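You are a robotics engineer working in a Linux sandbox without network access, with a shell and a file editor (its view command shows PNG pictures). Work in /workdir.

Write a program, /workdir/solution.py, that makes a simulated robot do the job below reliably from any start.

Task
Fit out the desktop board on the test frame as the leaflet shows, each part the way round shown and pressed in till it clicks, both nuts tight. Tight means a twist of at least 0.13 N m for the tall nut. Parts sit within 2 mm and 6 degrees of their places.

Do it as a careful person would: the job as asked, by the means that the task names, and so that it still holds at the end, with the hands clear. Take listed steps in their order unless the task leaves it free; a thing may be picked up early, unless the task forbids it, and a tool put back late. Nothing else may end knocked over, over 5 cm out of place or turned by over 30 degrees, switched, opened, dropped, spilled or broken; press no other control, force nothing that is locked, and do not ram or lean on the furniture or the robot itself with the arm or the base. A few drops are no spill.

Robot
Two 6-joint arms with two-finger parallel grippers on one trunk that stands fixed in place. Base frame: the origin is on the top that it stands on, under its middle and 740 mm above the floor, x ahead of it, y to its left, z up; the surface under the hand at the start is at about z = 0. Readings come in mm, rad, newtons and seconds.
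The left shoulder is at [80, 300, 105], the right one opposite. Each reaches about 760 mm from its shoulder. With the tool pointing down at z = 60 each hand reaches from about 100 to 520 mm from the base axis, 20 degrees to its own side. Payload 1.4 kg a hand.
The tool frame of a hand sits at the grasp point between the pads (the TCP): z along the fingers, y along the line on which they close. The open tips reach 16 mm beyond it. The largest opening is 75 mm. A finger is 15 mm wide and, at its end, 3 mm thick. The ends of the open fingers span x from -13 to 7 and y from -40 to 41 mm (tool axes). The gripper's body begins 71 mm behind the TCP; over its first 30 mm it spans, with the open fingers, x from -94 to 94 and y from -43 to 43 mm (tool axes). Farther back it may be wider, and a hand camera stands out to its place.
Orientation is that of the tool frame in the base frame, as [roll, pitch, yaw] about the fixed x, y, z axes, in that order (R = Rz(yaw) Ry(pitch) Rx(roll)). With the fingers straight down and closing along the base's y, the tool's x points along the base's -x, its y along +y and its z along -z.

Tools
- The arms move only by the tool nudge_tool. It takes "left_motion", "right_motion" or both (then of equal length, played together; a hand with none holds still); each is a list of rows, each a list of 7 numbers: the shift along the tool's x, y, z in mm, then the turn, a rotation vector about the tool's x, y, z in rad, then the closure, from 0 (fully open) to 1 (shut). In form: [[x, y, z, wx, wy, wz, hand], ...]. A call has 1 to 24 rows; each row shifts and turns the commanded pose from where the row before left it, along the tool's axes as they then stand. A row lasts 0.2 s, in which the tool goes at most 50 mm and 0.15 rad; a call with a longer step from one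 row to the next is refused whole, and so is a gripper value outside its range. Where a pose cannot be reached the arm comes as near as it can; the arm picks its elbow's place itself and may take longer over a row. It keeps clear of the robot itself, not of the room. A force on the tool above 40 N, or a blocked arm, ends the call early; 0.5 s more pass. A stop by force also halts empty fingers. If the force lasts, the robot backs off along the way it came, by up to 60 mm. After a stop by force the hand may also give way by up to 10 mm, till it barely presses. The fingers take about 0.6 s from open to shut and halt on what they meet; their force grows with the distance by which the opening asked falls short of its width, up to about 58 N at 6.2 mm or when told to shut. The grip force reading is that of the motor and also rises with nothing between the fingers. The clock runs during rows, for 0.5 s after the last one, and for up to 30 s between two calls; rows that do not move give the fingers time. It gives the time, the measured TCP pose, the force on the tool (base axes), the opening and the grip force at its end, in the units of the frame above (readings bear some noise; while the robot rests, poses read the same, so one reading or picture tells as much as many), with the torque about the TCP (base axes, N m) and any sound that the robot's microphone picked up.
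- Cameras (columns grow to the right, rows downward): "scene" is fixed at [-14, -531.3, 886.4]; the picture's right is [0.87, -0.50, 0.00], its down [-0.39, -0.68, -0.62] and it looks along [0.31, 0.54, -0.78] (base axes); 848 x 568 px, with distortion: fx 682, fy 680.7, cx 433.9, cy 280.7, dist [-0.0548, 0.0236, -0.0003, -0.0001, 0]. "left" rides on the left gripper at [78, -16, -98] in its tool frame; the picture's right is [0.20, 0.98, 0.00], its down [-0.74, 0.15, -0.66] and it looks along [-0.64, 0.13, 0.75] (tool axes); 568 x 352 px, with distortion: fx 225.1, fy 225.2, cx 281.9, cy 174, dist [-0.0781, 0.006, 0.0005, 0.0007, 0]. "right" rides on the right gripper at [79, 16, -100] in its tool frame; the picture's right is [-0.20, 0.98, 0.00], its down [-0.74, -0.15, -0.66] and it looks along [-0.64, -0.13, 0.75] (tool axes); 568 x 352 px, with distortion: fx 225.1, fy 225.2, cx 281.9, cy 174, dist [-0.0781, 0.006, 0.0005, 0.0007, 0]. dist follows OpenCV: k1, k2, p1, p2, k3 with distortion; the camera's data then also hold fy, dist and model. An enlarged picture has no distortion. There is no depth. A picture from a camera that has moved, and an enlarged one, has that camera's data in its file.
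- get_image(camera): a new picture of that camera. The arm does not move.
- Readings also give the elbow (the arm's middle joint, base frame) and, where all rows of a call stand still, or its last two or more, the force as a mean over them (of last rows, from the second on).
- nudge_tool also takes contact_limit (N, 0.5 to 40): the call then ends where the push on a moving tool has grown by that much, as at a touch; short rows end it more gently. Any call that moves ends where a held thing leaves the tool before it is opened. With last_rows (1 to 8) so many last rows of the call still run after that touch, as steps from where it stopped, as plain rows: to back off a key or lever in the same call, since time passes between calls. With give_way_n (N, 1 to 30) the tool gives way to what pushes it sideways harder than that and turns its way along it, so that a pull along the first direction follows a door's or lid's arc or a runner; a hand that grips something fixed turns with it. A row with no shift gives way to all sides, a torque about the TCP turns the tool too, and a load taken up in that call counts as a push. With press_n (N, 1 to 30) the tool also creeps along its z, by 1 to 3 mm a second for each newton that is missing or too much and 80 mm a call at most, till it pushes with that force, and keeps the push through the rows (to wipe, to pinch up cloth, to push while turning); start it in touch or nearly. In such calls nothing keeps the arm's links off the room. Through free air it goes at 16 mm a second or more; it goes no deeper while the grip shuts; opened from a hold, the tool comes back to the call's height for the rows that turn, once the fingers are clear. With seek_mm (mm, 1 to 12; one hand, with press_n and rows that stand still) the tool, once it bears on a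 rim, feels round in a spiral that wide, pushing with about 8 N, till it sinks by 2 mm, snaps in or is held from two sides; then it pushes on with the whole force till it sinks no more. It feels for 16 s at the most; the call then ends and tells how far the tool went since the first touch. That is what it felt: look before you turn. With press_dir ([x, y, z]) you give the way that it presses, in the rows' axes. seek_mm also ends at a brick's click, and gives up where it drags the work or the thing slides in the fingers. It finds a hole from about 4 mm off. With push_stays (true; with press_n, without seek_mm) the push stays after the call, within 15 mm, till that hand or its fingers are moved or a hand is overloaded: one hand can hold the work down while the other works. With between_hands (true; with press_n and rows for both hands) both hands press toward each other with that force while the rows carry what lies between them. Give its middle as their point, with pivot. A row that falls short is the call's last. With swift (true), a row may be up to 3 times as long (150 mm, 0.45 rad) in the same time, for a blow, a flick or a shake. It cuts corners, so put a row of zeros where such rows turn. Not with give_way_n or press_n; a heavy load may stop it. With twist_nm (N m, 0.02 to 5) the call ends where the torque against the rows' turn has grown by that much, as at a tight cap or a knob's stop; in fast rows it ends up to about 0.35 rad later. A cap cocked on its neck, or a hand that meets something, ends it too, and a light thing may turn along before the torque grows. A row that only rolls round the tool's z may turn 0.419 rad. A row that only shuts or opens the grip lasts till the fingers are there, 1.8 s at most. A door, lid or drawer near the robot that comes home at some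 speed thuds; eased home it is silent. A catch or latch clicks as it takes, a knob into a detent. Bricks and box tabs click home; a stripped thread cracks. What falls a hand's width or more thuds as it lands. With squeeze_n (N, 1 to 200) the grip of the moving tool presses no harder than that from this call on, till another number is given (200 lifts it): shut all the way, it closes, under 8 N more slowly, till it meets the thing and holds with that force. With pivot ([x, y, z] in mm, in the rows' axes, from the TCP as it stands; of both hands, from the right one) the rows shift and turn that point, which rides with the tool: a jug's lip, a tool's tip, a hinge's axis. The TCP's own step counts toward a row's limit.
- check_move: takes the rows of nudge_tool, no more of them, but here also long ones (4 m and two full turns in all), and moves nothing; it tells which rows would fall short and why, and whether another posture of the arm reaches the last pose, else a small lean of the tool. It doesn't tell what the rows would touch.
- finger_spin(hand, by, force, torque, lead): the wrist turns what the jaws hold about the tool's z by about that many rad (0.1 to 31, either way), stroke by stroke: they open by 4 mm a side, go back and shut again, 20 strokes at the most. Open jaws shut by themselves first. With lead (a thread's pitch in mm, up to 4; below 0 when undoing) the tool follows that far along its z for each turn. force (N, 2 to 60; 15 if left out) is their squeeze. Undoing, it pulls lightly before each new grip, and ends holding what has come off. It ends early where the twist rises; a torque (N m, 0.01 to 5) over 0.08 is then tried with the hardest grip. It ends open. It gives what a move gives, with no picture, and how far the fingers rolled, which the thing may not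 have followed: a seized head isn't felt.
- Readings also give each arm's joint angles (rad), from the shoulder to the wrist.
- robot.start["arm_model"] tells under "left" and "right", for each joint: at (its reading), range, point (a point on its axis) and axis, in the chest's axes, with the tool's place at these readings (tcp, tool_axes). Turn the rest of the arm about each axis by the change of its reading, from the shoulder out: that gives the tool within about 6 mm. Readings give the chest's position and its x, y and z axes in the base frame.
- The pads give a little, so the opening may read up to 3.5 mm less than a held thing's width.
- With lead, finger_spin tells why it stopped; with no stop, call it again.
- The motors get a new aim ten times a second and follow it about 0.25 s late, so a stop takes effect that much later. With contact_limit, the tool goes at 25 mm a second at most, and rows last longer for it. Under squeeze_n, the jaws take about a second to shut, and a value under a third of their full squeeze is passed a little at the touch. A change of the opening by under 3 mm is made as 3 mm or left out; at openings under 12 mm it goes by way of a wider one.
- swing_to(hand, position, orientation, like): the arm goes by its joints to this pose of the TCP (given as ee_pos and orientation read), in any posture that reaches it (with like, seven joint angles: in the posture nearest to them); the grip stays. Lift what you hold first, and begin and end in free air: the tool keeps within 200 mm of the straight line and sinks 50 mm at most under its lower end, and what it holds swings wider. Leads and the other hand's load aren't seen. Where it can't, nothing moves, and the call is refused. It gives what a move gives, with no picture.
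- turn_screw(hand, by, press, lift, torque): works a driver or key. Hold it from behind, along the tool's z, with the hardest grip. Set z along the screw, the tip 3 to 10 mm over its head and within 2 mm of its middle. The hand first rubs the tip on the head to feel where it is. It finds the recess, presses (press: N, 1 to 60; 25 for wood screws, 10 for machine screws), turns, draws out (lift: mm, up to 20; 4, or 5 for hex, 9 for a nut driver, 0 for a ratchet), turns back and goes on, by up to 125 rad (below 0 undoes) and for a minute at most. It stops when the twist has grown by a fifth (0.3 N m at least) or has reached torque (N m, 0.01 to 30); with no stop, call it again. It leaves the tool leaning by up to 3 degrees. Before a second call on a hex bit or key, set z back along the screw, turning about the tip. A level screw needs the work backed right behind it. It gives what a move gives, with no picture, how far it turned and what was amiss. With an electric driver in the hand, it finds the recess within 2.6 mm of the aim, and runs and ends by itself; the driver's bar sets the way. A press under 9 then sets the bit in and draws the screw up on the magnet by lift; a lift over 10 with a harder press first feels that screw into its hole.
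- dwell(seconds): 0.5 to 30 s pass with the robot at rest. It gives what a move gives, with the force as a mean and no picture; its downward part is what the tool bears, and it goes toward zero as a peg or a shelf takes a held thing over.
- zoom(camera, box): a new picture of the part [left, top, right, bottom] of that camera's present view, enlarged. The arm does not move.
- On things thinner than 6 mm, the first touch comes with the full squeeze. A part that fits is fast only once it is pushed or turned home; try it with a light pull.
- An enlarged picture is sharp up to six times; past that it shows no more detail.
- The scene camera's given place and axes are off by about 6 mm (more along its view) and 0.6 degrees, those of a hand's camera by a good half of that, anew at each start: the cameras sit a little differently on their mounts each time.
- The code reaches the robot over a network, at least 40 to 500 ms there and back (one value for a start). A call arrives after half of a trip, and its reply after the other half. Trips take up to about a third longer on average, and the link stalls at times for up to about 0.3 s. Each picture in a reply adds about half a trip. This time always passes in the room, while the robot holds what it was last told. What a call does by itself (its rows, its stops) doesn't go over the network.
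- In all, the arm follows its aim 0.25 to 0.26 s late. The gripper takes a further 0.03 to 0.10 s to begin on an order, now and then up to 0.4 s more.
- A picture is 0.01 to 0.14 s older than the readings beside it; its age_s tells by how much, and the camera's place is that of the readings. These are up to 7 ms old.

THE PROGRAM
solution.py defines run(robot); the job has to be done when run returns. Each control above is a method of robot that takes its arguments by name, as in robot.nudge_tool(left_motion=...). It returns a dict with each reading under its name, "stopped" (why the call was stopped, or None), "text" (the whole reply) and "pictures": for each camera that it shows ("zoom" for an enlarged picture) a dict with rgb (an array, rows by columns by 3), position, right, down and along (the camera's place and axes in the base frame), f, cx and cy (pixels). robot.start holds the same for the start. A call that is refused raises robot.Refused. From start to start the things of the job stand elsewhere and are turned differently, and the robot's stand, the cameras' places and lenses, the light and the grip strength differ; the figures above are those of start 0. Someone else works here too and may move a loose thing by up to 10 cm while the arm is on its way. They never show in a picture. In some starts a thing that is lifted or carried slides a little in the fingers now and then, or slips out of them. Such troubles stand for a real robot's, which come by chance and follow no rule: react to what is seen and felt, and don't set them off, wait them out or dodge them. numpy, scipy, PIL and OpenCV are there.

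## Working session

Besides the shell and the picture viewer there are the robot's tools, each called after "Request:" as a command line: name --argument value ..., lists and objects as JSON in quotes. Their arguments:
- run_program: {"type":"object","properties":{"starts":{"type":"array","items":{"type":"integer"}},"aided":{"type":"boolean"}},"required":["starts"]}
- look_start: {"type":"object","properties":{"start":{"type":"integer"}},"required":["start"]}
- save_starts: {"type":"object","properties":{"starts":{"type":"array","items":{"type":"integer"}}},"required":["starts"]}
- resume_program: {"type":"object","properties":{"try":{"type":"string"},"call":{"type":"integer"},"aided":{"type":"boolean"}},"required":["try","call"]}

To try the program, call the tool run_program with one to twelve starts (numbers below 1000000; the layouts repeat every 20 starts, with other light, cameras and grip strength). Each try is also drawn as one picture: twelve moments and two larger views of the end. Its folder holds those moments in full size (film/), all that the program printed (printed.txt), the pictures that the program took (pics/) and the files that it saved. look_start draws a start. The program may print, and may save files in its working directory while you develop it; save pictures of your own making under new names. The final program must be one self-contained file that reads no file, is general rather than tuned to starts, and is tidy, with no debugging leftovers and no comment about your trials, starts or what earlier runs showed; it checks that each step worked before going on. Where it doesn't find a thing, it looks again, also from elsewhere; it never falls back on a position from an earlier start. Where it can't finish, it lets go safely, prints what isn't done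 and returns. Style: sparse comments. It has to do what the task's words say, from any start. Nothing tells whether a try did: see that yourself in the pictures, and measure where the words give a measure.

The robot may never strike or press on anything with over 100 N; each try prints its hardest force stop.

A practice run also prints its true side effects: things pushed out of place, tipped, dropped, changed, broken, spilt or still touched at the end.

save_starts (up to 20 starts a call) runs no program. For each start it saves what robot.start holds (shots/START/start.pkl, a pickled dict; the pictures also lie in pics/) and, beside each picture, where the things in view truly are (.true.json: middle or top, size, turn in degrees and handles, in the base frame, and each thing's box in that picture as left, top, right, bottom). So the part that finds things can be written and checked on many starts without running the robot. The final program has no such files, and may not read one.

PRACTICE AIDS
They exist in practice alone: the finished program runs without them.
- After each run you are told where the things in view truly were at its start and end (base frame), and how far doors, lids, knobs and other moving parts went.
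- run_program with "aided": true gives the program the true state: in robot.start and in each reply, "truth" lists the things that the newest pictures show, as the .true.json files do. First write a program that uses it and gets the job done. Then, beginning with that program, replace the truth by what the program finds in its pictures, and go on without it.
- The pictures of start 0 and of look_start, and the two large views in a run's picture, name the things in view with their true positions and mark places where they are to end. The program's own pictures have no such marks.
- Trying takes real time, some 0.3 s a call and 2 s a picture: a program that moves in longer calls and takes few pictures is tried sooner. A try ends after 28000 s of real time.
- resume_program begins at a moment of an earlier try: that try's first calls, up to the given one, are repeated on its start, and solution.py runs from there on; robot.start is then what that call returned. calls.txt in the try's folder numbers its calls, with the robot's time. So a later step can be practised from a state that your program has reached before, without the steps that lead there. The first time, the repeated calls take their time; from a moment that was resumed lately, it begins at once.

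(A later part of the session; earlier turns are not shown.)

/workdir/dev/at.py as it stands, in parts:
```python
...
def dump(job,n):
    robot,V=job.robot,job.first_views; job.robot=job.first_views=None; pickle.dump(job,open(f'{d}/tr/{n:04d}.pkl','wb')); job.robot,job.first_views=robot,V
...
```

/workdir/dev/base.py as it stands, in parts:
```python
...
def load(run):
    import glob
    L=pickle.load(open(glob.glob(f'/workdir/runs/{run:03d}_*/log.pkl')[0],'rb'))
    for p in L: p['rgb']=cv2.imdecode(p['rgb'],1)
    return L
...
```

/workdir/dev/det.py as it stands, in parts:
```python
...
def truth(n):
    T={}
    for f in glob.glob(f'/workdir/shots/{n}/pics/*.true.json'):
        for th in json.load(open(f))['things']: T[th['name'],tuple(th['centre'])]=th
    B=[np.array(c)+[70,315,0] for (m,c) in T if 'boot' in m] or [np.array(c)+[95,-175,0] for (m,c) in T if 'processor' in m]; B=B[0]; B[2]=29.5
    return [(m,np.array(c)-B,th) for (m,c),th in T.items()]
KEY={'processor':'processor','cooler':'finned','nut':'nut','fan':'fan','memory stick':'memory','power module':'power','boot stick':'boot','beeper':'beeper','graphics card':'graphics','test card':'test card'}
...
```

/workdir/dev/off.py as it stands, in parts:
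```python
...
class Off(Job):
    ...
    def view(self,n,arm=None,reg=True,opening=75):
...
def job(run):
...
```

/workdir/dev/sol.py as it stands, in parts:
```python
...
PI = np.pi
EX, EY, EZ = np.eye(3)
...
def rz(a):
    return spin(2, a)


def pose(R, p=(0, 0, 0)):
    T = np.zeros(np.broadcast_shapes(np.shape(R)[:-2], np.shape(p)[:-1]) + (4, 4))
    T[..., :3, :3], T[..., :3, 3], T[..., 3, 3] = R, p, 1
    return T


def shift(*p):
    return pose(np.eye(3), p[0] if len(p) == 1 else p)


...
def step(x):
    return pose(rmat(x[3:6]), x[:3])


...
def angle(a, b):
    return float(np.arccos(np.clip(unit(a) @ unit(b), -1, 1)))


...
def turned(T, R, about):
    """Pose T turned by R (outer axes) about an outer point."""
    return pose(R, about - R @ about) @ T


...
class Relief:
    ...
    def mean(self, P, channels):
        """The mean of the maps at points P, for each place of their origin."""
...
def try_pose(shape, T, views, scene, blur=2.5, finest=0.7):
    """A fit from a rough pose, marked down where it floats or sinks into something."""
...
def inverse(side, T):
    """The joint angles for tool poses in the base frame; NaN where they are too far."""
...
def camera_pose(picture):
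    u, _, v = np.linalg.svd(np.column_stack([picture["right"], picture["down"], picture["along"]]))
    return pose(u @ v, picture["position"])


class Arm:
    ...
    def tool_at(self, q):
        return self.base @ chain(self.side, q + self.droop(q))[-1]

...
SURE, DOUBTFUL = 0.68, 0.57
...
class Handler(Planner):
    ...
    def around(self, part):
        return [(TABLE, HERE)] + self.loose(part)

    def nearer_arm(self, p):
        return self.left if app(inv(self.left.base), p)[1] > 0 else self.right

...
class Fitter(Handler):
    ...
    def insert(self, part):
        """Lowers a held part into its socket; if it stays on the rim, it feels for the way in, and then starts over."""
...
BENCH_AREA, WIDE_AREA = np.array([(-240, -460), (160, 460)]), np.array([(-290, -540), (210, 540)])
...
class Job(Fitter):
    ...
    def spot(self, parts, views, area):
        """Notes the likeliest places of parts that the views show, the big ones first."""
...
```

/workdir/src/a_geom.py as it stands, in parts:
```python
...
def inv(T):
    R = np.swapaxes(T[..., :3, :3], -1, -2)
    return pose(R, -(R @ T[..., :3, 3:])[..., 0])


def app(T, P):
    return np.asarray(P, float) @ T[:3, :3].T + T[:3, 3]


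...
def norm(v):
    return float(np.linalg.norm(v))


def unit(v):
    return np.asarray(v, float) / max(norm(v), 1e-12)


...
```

View /tmp/a.png

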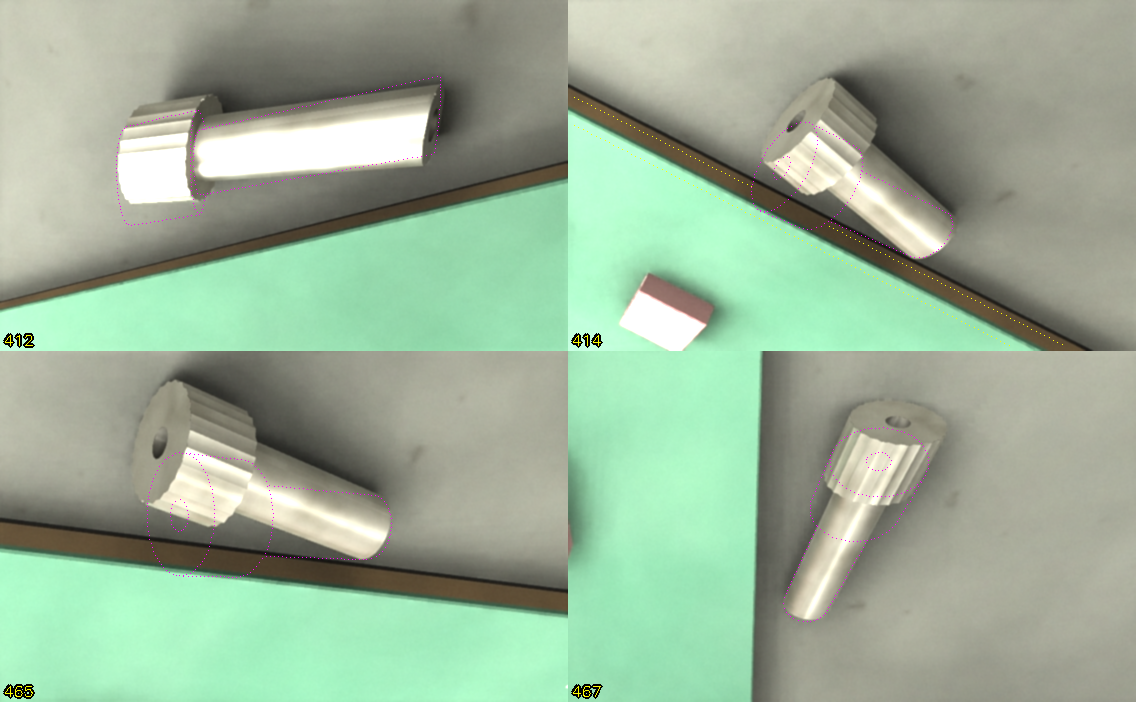

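```bash
cd /workdir
cat > dev/pairs.py <<'E'
"""collects inspect close-up pairs (true places, false places) -> dev/offc/pairs.pkl"""
import sys,json; sys.path.insert(0,'/workdir/dev')
import off
from det import *
def ray(r,arm,n):
    p=json.load(open(r.files[n])); q=inverse(arm.side,camera_pose(p)@inv(arm.stated_mount))
    if not np.all(np.isfinite(q)) or 'zoom' not in r.files[n]: return None
    C=arm.tool_at(q)@arm.eye; return C[:3,3],unit(C[:3,:3]@[(284-p['cx'])/p['f'],(176-p['cy'])/p['f'],1]),p['f']
def pairs(r,lo,hi):
    ns=[n for n in sorted(r.files) if lo<n<hi]; k=0
    while k<len(ns)-1:
        a,b=ns[k:k+2]; k+=1
        if not 2<=b-a<=4: continue
        for arm in r.arms:
            A,B=ray(r,arm,a),ray(r,arm,b)
            if not(A and B) or A[1]@B[1]>0.9 or min(A[2],B[2])<330: continue
            t=np.linalg.lstsq(np.c_[A[1],-B[1]],B[0]-A[0],rcond=None)[0]; P,Q=A[0]+t[0]*A[1],B[0]+t[1]*B[1]
            if norm(P-Q)<14 and 110<min(t) and max(t)<380 and -40<P[2]<40 and r.nearer_arm(P) is arm: yield a,b,arm.name,(P+Q)/2; k+=1; break
if __name__=='__main__':
  out=[]
  for run in sys.argv[2:]:
    r=off.job(run); n=int(run.split('start')[1])%20; TR=truth(n); r.spot(r.things,r.views,BENCH_AREA)
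    Ts=[p.T for p in r.things]; PR=list(pairs(r,r.last,3400)); got=[]
    for k,p in enumerate(r.things):
        for m,x,th in TR:
            if KEY[p.name] not in m or k and type(r.things[k-1]) is type(p): continue
            same=[t for t in r.things if type(t) is type(p)]
            G=[T for t in same for T in [t.T]+t.guesses if norm(app(T,p.shape.centre)-x)<9]
            pr=next((q for q in PR if norm(q[3]-x)<16),None)
            if G and pr: out.append(dict(run=run,k=k,T=G[0],pair=pr,true=x,th=th,Ts=Ts)); got.append(p.name[:3])
    if run[-3:] in('110','108'):
        lo,hi=(415,1455) if run[-3:]=='110' else (1150,1900)
        out+=[dict(run=run,k=None,pair=q,Ts=Ts) for q in PR if lo<q[0]<hi and all(norm(q[3]-x)>30 for m,x,th in TR if 'nut' in m)]
    print(run,len(got),len(out),flush=True)
  pickle.dump(out,open(f'/workdir/dev/offc/pairs{sys.argv[1]}.pkl','wb'))
E
(timeout 570 python3 dev/pairs.py 1 $(cd runs; ls -d 031_*) > /tmp/o1 2>&1 & timeout 570 python3 dev/pairs.py 2 $(cd runs; ls -d 032_*) > /tmp/o2 2>&1; wait); cat /tmp/o1 /tmp/o2 | tr '\n' ';'; sed -n 126,255p src/a_geom.py | grep -n "def \|class " ; grep -n "def clearance" -A12 src/a_geom.py; grep -n "def cloud" -A22 src/a_geom.py
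```

```text
031_start80 11 11;031_start82 9 20;031_start83 9 29;031_start84 10 39;031_start86 10 49;031_start93 10 59;031_start94 10 69;031_start96 8 77;031_start98 9 86;031_start99 9 95;032_start101 9 9;032_start105 9 18;032_start107 9 27;032_start108 8 78;032_start109 7 85;032_start110 8 189;032_start111 9 198;032_start112 9 207;032_start115 9 216;032_start117 10 226;3:def loft(low, high, colour, top=None, round_=False, faint=False):
8:def prism(outline, a0, a1, colour, axis=2, **style):
13:def block(x0, x1, y0, y1, z0, z1, colour, **style):
17:def box(x, y, sx, sy, z0, z1, colour, **style):
21:def ring(x, y, d, n=20):
26:def rod(x, y, d, z0, z1, colour, n=20, **style):
30:def rounded(x, y, sx, sy, r):
36:def taper(low, high, z0, z1, colour):
40:def wall(axis, a0, a1, inner, outer, z0, z1, bevel, colour, **style):
47:def slab(outline, y0, y1, colour, **style):
51:def pocket(x, y, sx, sy, ix, iy, z0, z1, bevel, colour, **style):
57:class Shape:
60:    def __init__(self, solids, shiny=False):
95:    def cloud(self, spacing):
109:    def distance(self, P, reach):
123:def clearance(P, scene, reach):
248:def clearance(P, scene, reach):
249-    """How near points P come to a scene, a list of shapes with their poses."""
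250-    low, high = P.min(0), P.max(0)
251-    for shape, T in scene:
252-        centre = app(T, shape.centre)
253-        if norm(centre - np.clip(centre, low, high)) < shape.radius + reach:
254-            reach = min(reach, shape.distance((P - T[:3, 3]) @ T[:3, :3], max(reach, 0.0)))
255-    return reach
220:    def cloud(self, spacing):
221-        """Points all over the surface."""
222-        points = []
223-        for low, high, *_ in self.solids:
224-            for i in range(len(low)):
225-                a, b, c, d = low[i], low[i - 1], high[i], high[i - 1]
226-                for p, q, r, s in (a, b, c, d), (a, b, *[low.mean(0)] * 2), (c, d, *[high.mean(0)] * 2):
227-                    u = np.linspace(0, 1, int(max(norm(q - p), norm(s - r)) / spacing) + 2)[:, None, None]
228-                    v = np.linspace(0, 1, int(max(norm(r - p), norm(s - q)) / spacing) + 2)[:, None]
229-                    points.append(((p + u * (q - p)) * (1 - v) + (r + u * (s - r)) * v).reshape(-1, 3))
230-        points = np.vstack(points)
231-        points = points[np.argsort(-np.linalg.norm(points - self.centre, axis=1))]
232-        return points[np.unique(np.round(points / spacing), axis=0, return_index=True)[1]]
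233-
234-    def distance(self, P, reach):
235-        """How near points P come, up to reach; below zero if one lies inside."""
236-        P = P[np.all((P > self.low - reach) & (P < self.high + reach), 1)]
237-        if not len(P):
238-            return reach
239-        spans = self.spans[np.all((self.lows < P.max(0) + reach) & (self.highs > P.min(0) - reach), 1), 2:]
240-        if not len(spans):
241-            return reach
242-        counts = spans[:, 1] - spans[:, 0]
```

```bash
cd /workdir; cat > dev/pt.py <<'E'
"""test bed for close-up fits"""
import sys,json; sys.path.insert(0,'/workdir/dev')
import off
from det import *
ALL=[c for k in '12' for c in pickle.load(open(f'/workdir/dev/offc/pairs{k}.pkl','rb'))]
_r={}
def setup(c,kind=None):
    if c['run'] not in _r: _r.clear(); _r[c['run']]=off.job(c['run'])
    r=_r[c['run']]; k=c['k']
    upto=k if k is not None else (3 if c['run'][-3:]=='110' else 10)
    for i,(p,T) in enumerate(zip(r.things,c['Ts'])):
        p.T=p.seat if i<upto else T; p.lost=False
    if k is None:
        for p in r.things[upto:]: p.lost=p.name in('nut','graphics card')
        p=kind()
    else:
        p=r.things[k]; p.T=c['T']
        for o in r.things:
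            if o is not p and o.T is not None and norm(o.T[:3,3]-p.T[:3,3])<14: o.lost=True
    a,b,arm,X=c['pair']; V=[r.view(n,getattr(r,arm),False,40) for n in (a,b)]
    return r,p,V,X
def old(r,part,views):
    fits=[try_pose(part.shape,part.T@pose(rz(roll)),views,r.around(part),blur,0.3) for roll in part.rolls for blur in (2.5,5)]
    if max(f.trust for f in fits)<SURE:
        tries=[(0*EX,PI),*itertools.product((6*EX,-6*EX,6*EY,-6*EY),(0.25,-0.25))]
        fits+=[try_pose(part.shape,shift(m)@turned(part.T,rz(t),app(part.T,part.shape.centre)),views,r.around(part),2.5,0.3) for m,t in tries]
    return max(fits,key=lambda f:f.trust)
def err(c,p,f): return norm(app(f.T,p.shape.centre)-c['true']),abs(np.degrees(angle(f.T[:3,2],EZ))-c['th']['tilt'])
def level(p,X,yaw):
    R=rz(yaw)@p.rests[0]; T=pose(R,X-R@p.shape.centre); return T
if __name__=='__main__':
    res={}
    for c in ALL:
        if c['k'] is None: continue
        r,p,V,X=setup(c); t=time.time(); f=old(r,p,V); res.setdefault(p.name,[]).append((f.trust,*err(c,p,f),time.time()-t,c['run'][9:]))
    for k,v in res.items():
        v.sort(); print(k,len(v),f'{np.mean([x[3] for x in v]):.1f}s',' '.join(f'{x[0]:.2f}'+(f'({x[4]} d{x[1]:.0f} a{x[2]:.0f})' if x[0]<.68 or x[1]>5 or x[2]>8 else '') for x in v))
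E
timeout 570 python3 dev/pt.py
```

```text
processor 19 0.3s 0.73 0.74 0.75 0.77 0.77 0.77 0.78 0.78 0.79 0.79 0.79 0.79 0.80 0.80 0.80 0.80 0.81 0.81 0.81
cooler 13 0.4s 0.08(83 d11 a6) 0.82 0.82 0.83 0.83 0.83 0.83 0.85 0.85 0.85 0.85 0.85 0.86
nut 38 0.4s 0.51(105 d7 a3) 0.55(117 d3 a0) 0.60(110 d4 a14) 0.67(83 d2 a1) 0.68 0.74 0.74 0.74 0.74 0.74 0.75 0.75 0.78 0.81 0.82 0.83 0.86 0.87 0.89 0.89 0.89 0.90 0.90 0.91 0.91 0.91 0.91 0.92 0.92 0.92 0.93 0.93 0.93 0.93 0.93 0.93 0.93 0.94
fan 16 0.3s 0.41(110 d5 a0) 0.84 0.84 0.84 0.86 0.88 0.88 0.88 0.89 0.89 0.89 0.90 0.90 0.90 0.90 0.91
memory stick 14 0.5s 0.61(101 d1 a1) 0.65(110 d1 a4) 0.67(111 d1 a4) 0.71 0.74 0.76 0.78 0.78 0.79 0.79 0.83 0.83 0.85 0.86
power module 16 0.3s 0.74 0.75 0.82 0.83 0.84 0.84 0.87 0.89 0.89 0.90 0.91 0.91 0.91 0.92 0.93 0.93
boot stick 20 0.3s 0.72 0.75 0.75 0.76 0.76 0.76 0.77 0.77 0.77 0.77 0.77 0.78 0.78 0.78 0.79 0.79 0.80 0.81 0.83 0.85
beeper 18 0.9s 0.15(83 d18 a26) 0.66(84 d2 a0) 0.71(112 d6 a19) 0.73 0.77 0.78 0.78 0.78 0.79 0.81 0.82 0.83 0.84 0.84 0.86 0.88 0.88 0.88
graphics card 10 0.3s 0.76 0.79 0.81(99 d1 a14) 0.82 0.84 0.84 0.85 0.86 0.86 0.88
test card 18 0.3s 0.71 0.81 0.85 0.87 0.88 0.88 0.88 0.89 0.90 0.90 0.90 0.91 0.91 0.91 0.92 0.92 0.92 0.93
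```

```bash
cd /workdir; cat > /tmp/p2.py <<'E'
import sys; sys.path.insert(0,'/workdir/dev')
from pt import *
def new(r,part,views,good=0.8,n=12,rounds=4):
    fits=[try_pose(part.shape,part.T@pose(rz(roll)),views,r.around(part),blur,0.3) for roll in part.rolls for blur in (2.5,5)]
    centre=shift(part.shape.centre); best=max(fits,key=lambda f:f.trust)
    for k in range(rounds):
        if best.trust>good: break
        T=best.T if k%2 else part.T
        for j in range(n):
            S=T@centre@step(r.chance.normal(0,np.repeat([3.5,5.5/part.shape.radius],3)))@inv(centre)
            if j==0: S=turned(S,rz(PI),app(S,part.shape.centre))
            best=max(best,try_pose(part.shape,S,views,r.around(part),2,0.3),key=lambda f:f.trust)
    return best
if __name__=='__main__':
  if sys.argv[1]=='t':
    out=[]
    for c in ALL:
        if c['k'] in(2,3):
            r,p,V,X=setup(c); t=time.time(); f=new(r,p,V); e=err(c,p,f); out.append((f.trust,*e,c['run'][9:],f.colours))
    print(' '.join(f'{x[0]:.2f}/{x[4]:.2f}'+(f'({x[3]} d{x[1]:.0f} a{x[2]:.0f})' if x[0]<.8 or x[1]>5 or x[2]>8 else '') for x in sorted(out)))
  else:
    out=[]
    for c in [c for c in ALL if c['k'] is None and c['run'][-3:]=='110']:
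        r,p,V,X=setup(c,Nut); F=[try_pose(p.shape,level(p,X,y),V,r.around(p),2.5,0.3) for y in np.arange(10)*PI/5]
        p.T=max(F,key=lambda f:f.trust).T; f=new(r,p,V,rounds=2); out.append((f.trust,c['pair'][0],f.edges,f.colours,f.T,X))
    out.sort(key=lambda x:-x[0]); pickle.dump(out,open('/tmp/false.pkl','wb'))
    print(len(out),' '.join(f'{x[0]:.2f}({x[1]} c{x[3]:.2f})' for x in out[:22]))
E
(timeout 570 python3 /tmp/p2.py t > /tmp/o1 2>&1 & timeout 570 python3 /tmp/p2.py f > /tmp/o2 2>&1; wait); cat /tmp/o1 /tmp/o2
```

```text
0.52/0.48(117 d5 a13) 0.62/0.60(110 d5 a1) 0.67/0.61(83 d2 a1) 0.67/0.63(105 d9 a1) 0.74/0.56(101 d0 a1) 0.74/0.64(115 d2 a2) 0.76/0.63(115 d2 a1) 0.77/0.63(111 d2 a0) 0.80/0.65 0.81/0.62 0.81/0.63 0.82/0.54 0.83/0.60 0.85/0.64 0.86/0.66 0.87/0.65 0.88/0.60 0.89/0.63 0.89/0.65 0.89/0.66 0.90/0.59 0.90/0.65 0.91/0.64 0.91/0.62 0.91/0.62 0.91/0.58 0.91/0.62 0.91/0.58 0.92/0.63 0.92/0.63 0.93/0.63 0.93/0.63 0.93/0.65 0.93/0.61 0.93/0.67 0.93/0.62 0.93/0.62 0.94/0.65
96 0.78(1096 c0.50) 0.73(1376 c0.70) 0.65(461 c0.69) 0.65(937 c0.52) 0.56(1352 c0.59) 0.55(945 c0.52) 0.54(893 c0.51) 0.54(1302 c0.61) 0.54(457 c0.52) 0.52(961 c0.53) 0.52(1320 c0.48) 0.51(616 c0.56) 0.50(549 c0.45) 0.50(624 c0.48) 0.50(1366 c0.56) 0.50(949 c0.52) 0.49(422 c0.49) 0.49(1163 c0.62) 0.48(756 c0.43) 0.48(752 c0.57) 0.48(559 c0.51) 0.48(669 c0.51)
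```

```bash
cd /workdir; ls; wc -l src/*.py
```

```text
dev
pics
runs
shots
solution.py
src
start0
   255 src/a_geom.py
   126 src/b_models.py
   214 src/c_parts.py
   239 src/d_vision.py
   231 src/e_find.py
   193 src/f_arm.py
   308 src/g_rig.py
   110 src/h_survey.py
   171 src/i_plan.py
   179 src/j_handle.py
   211 src/k_fit.py
   247 src/l_job.py
  2484 total
```

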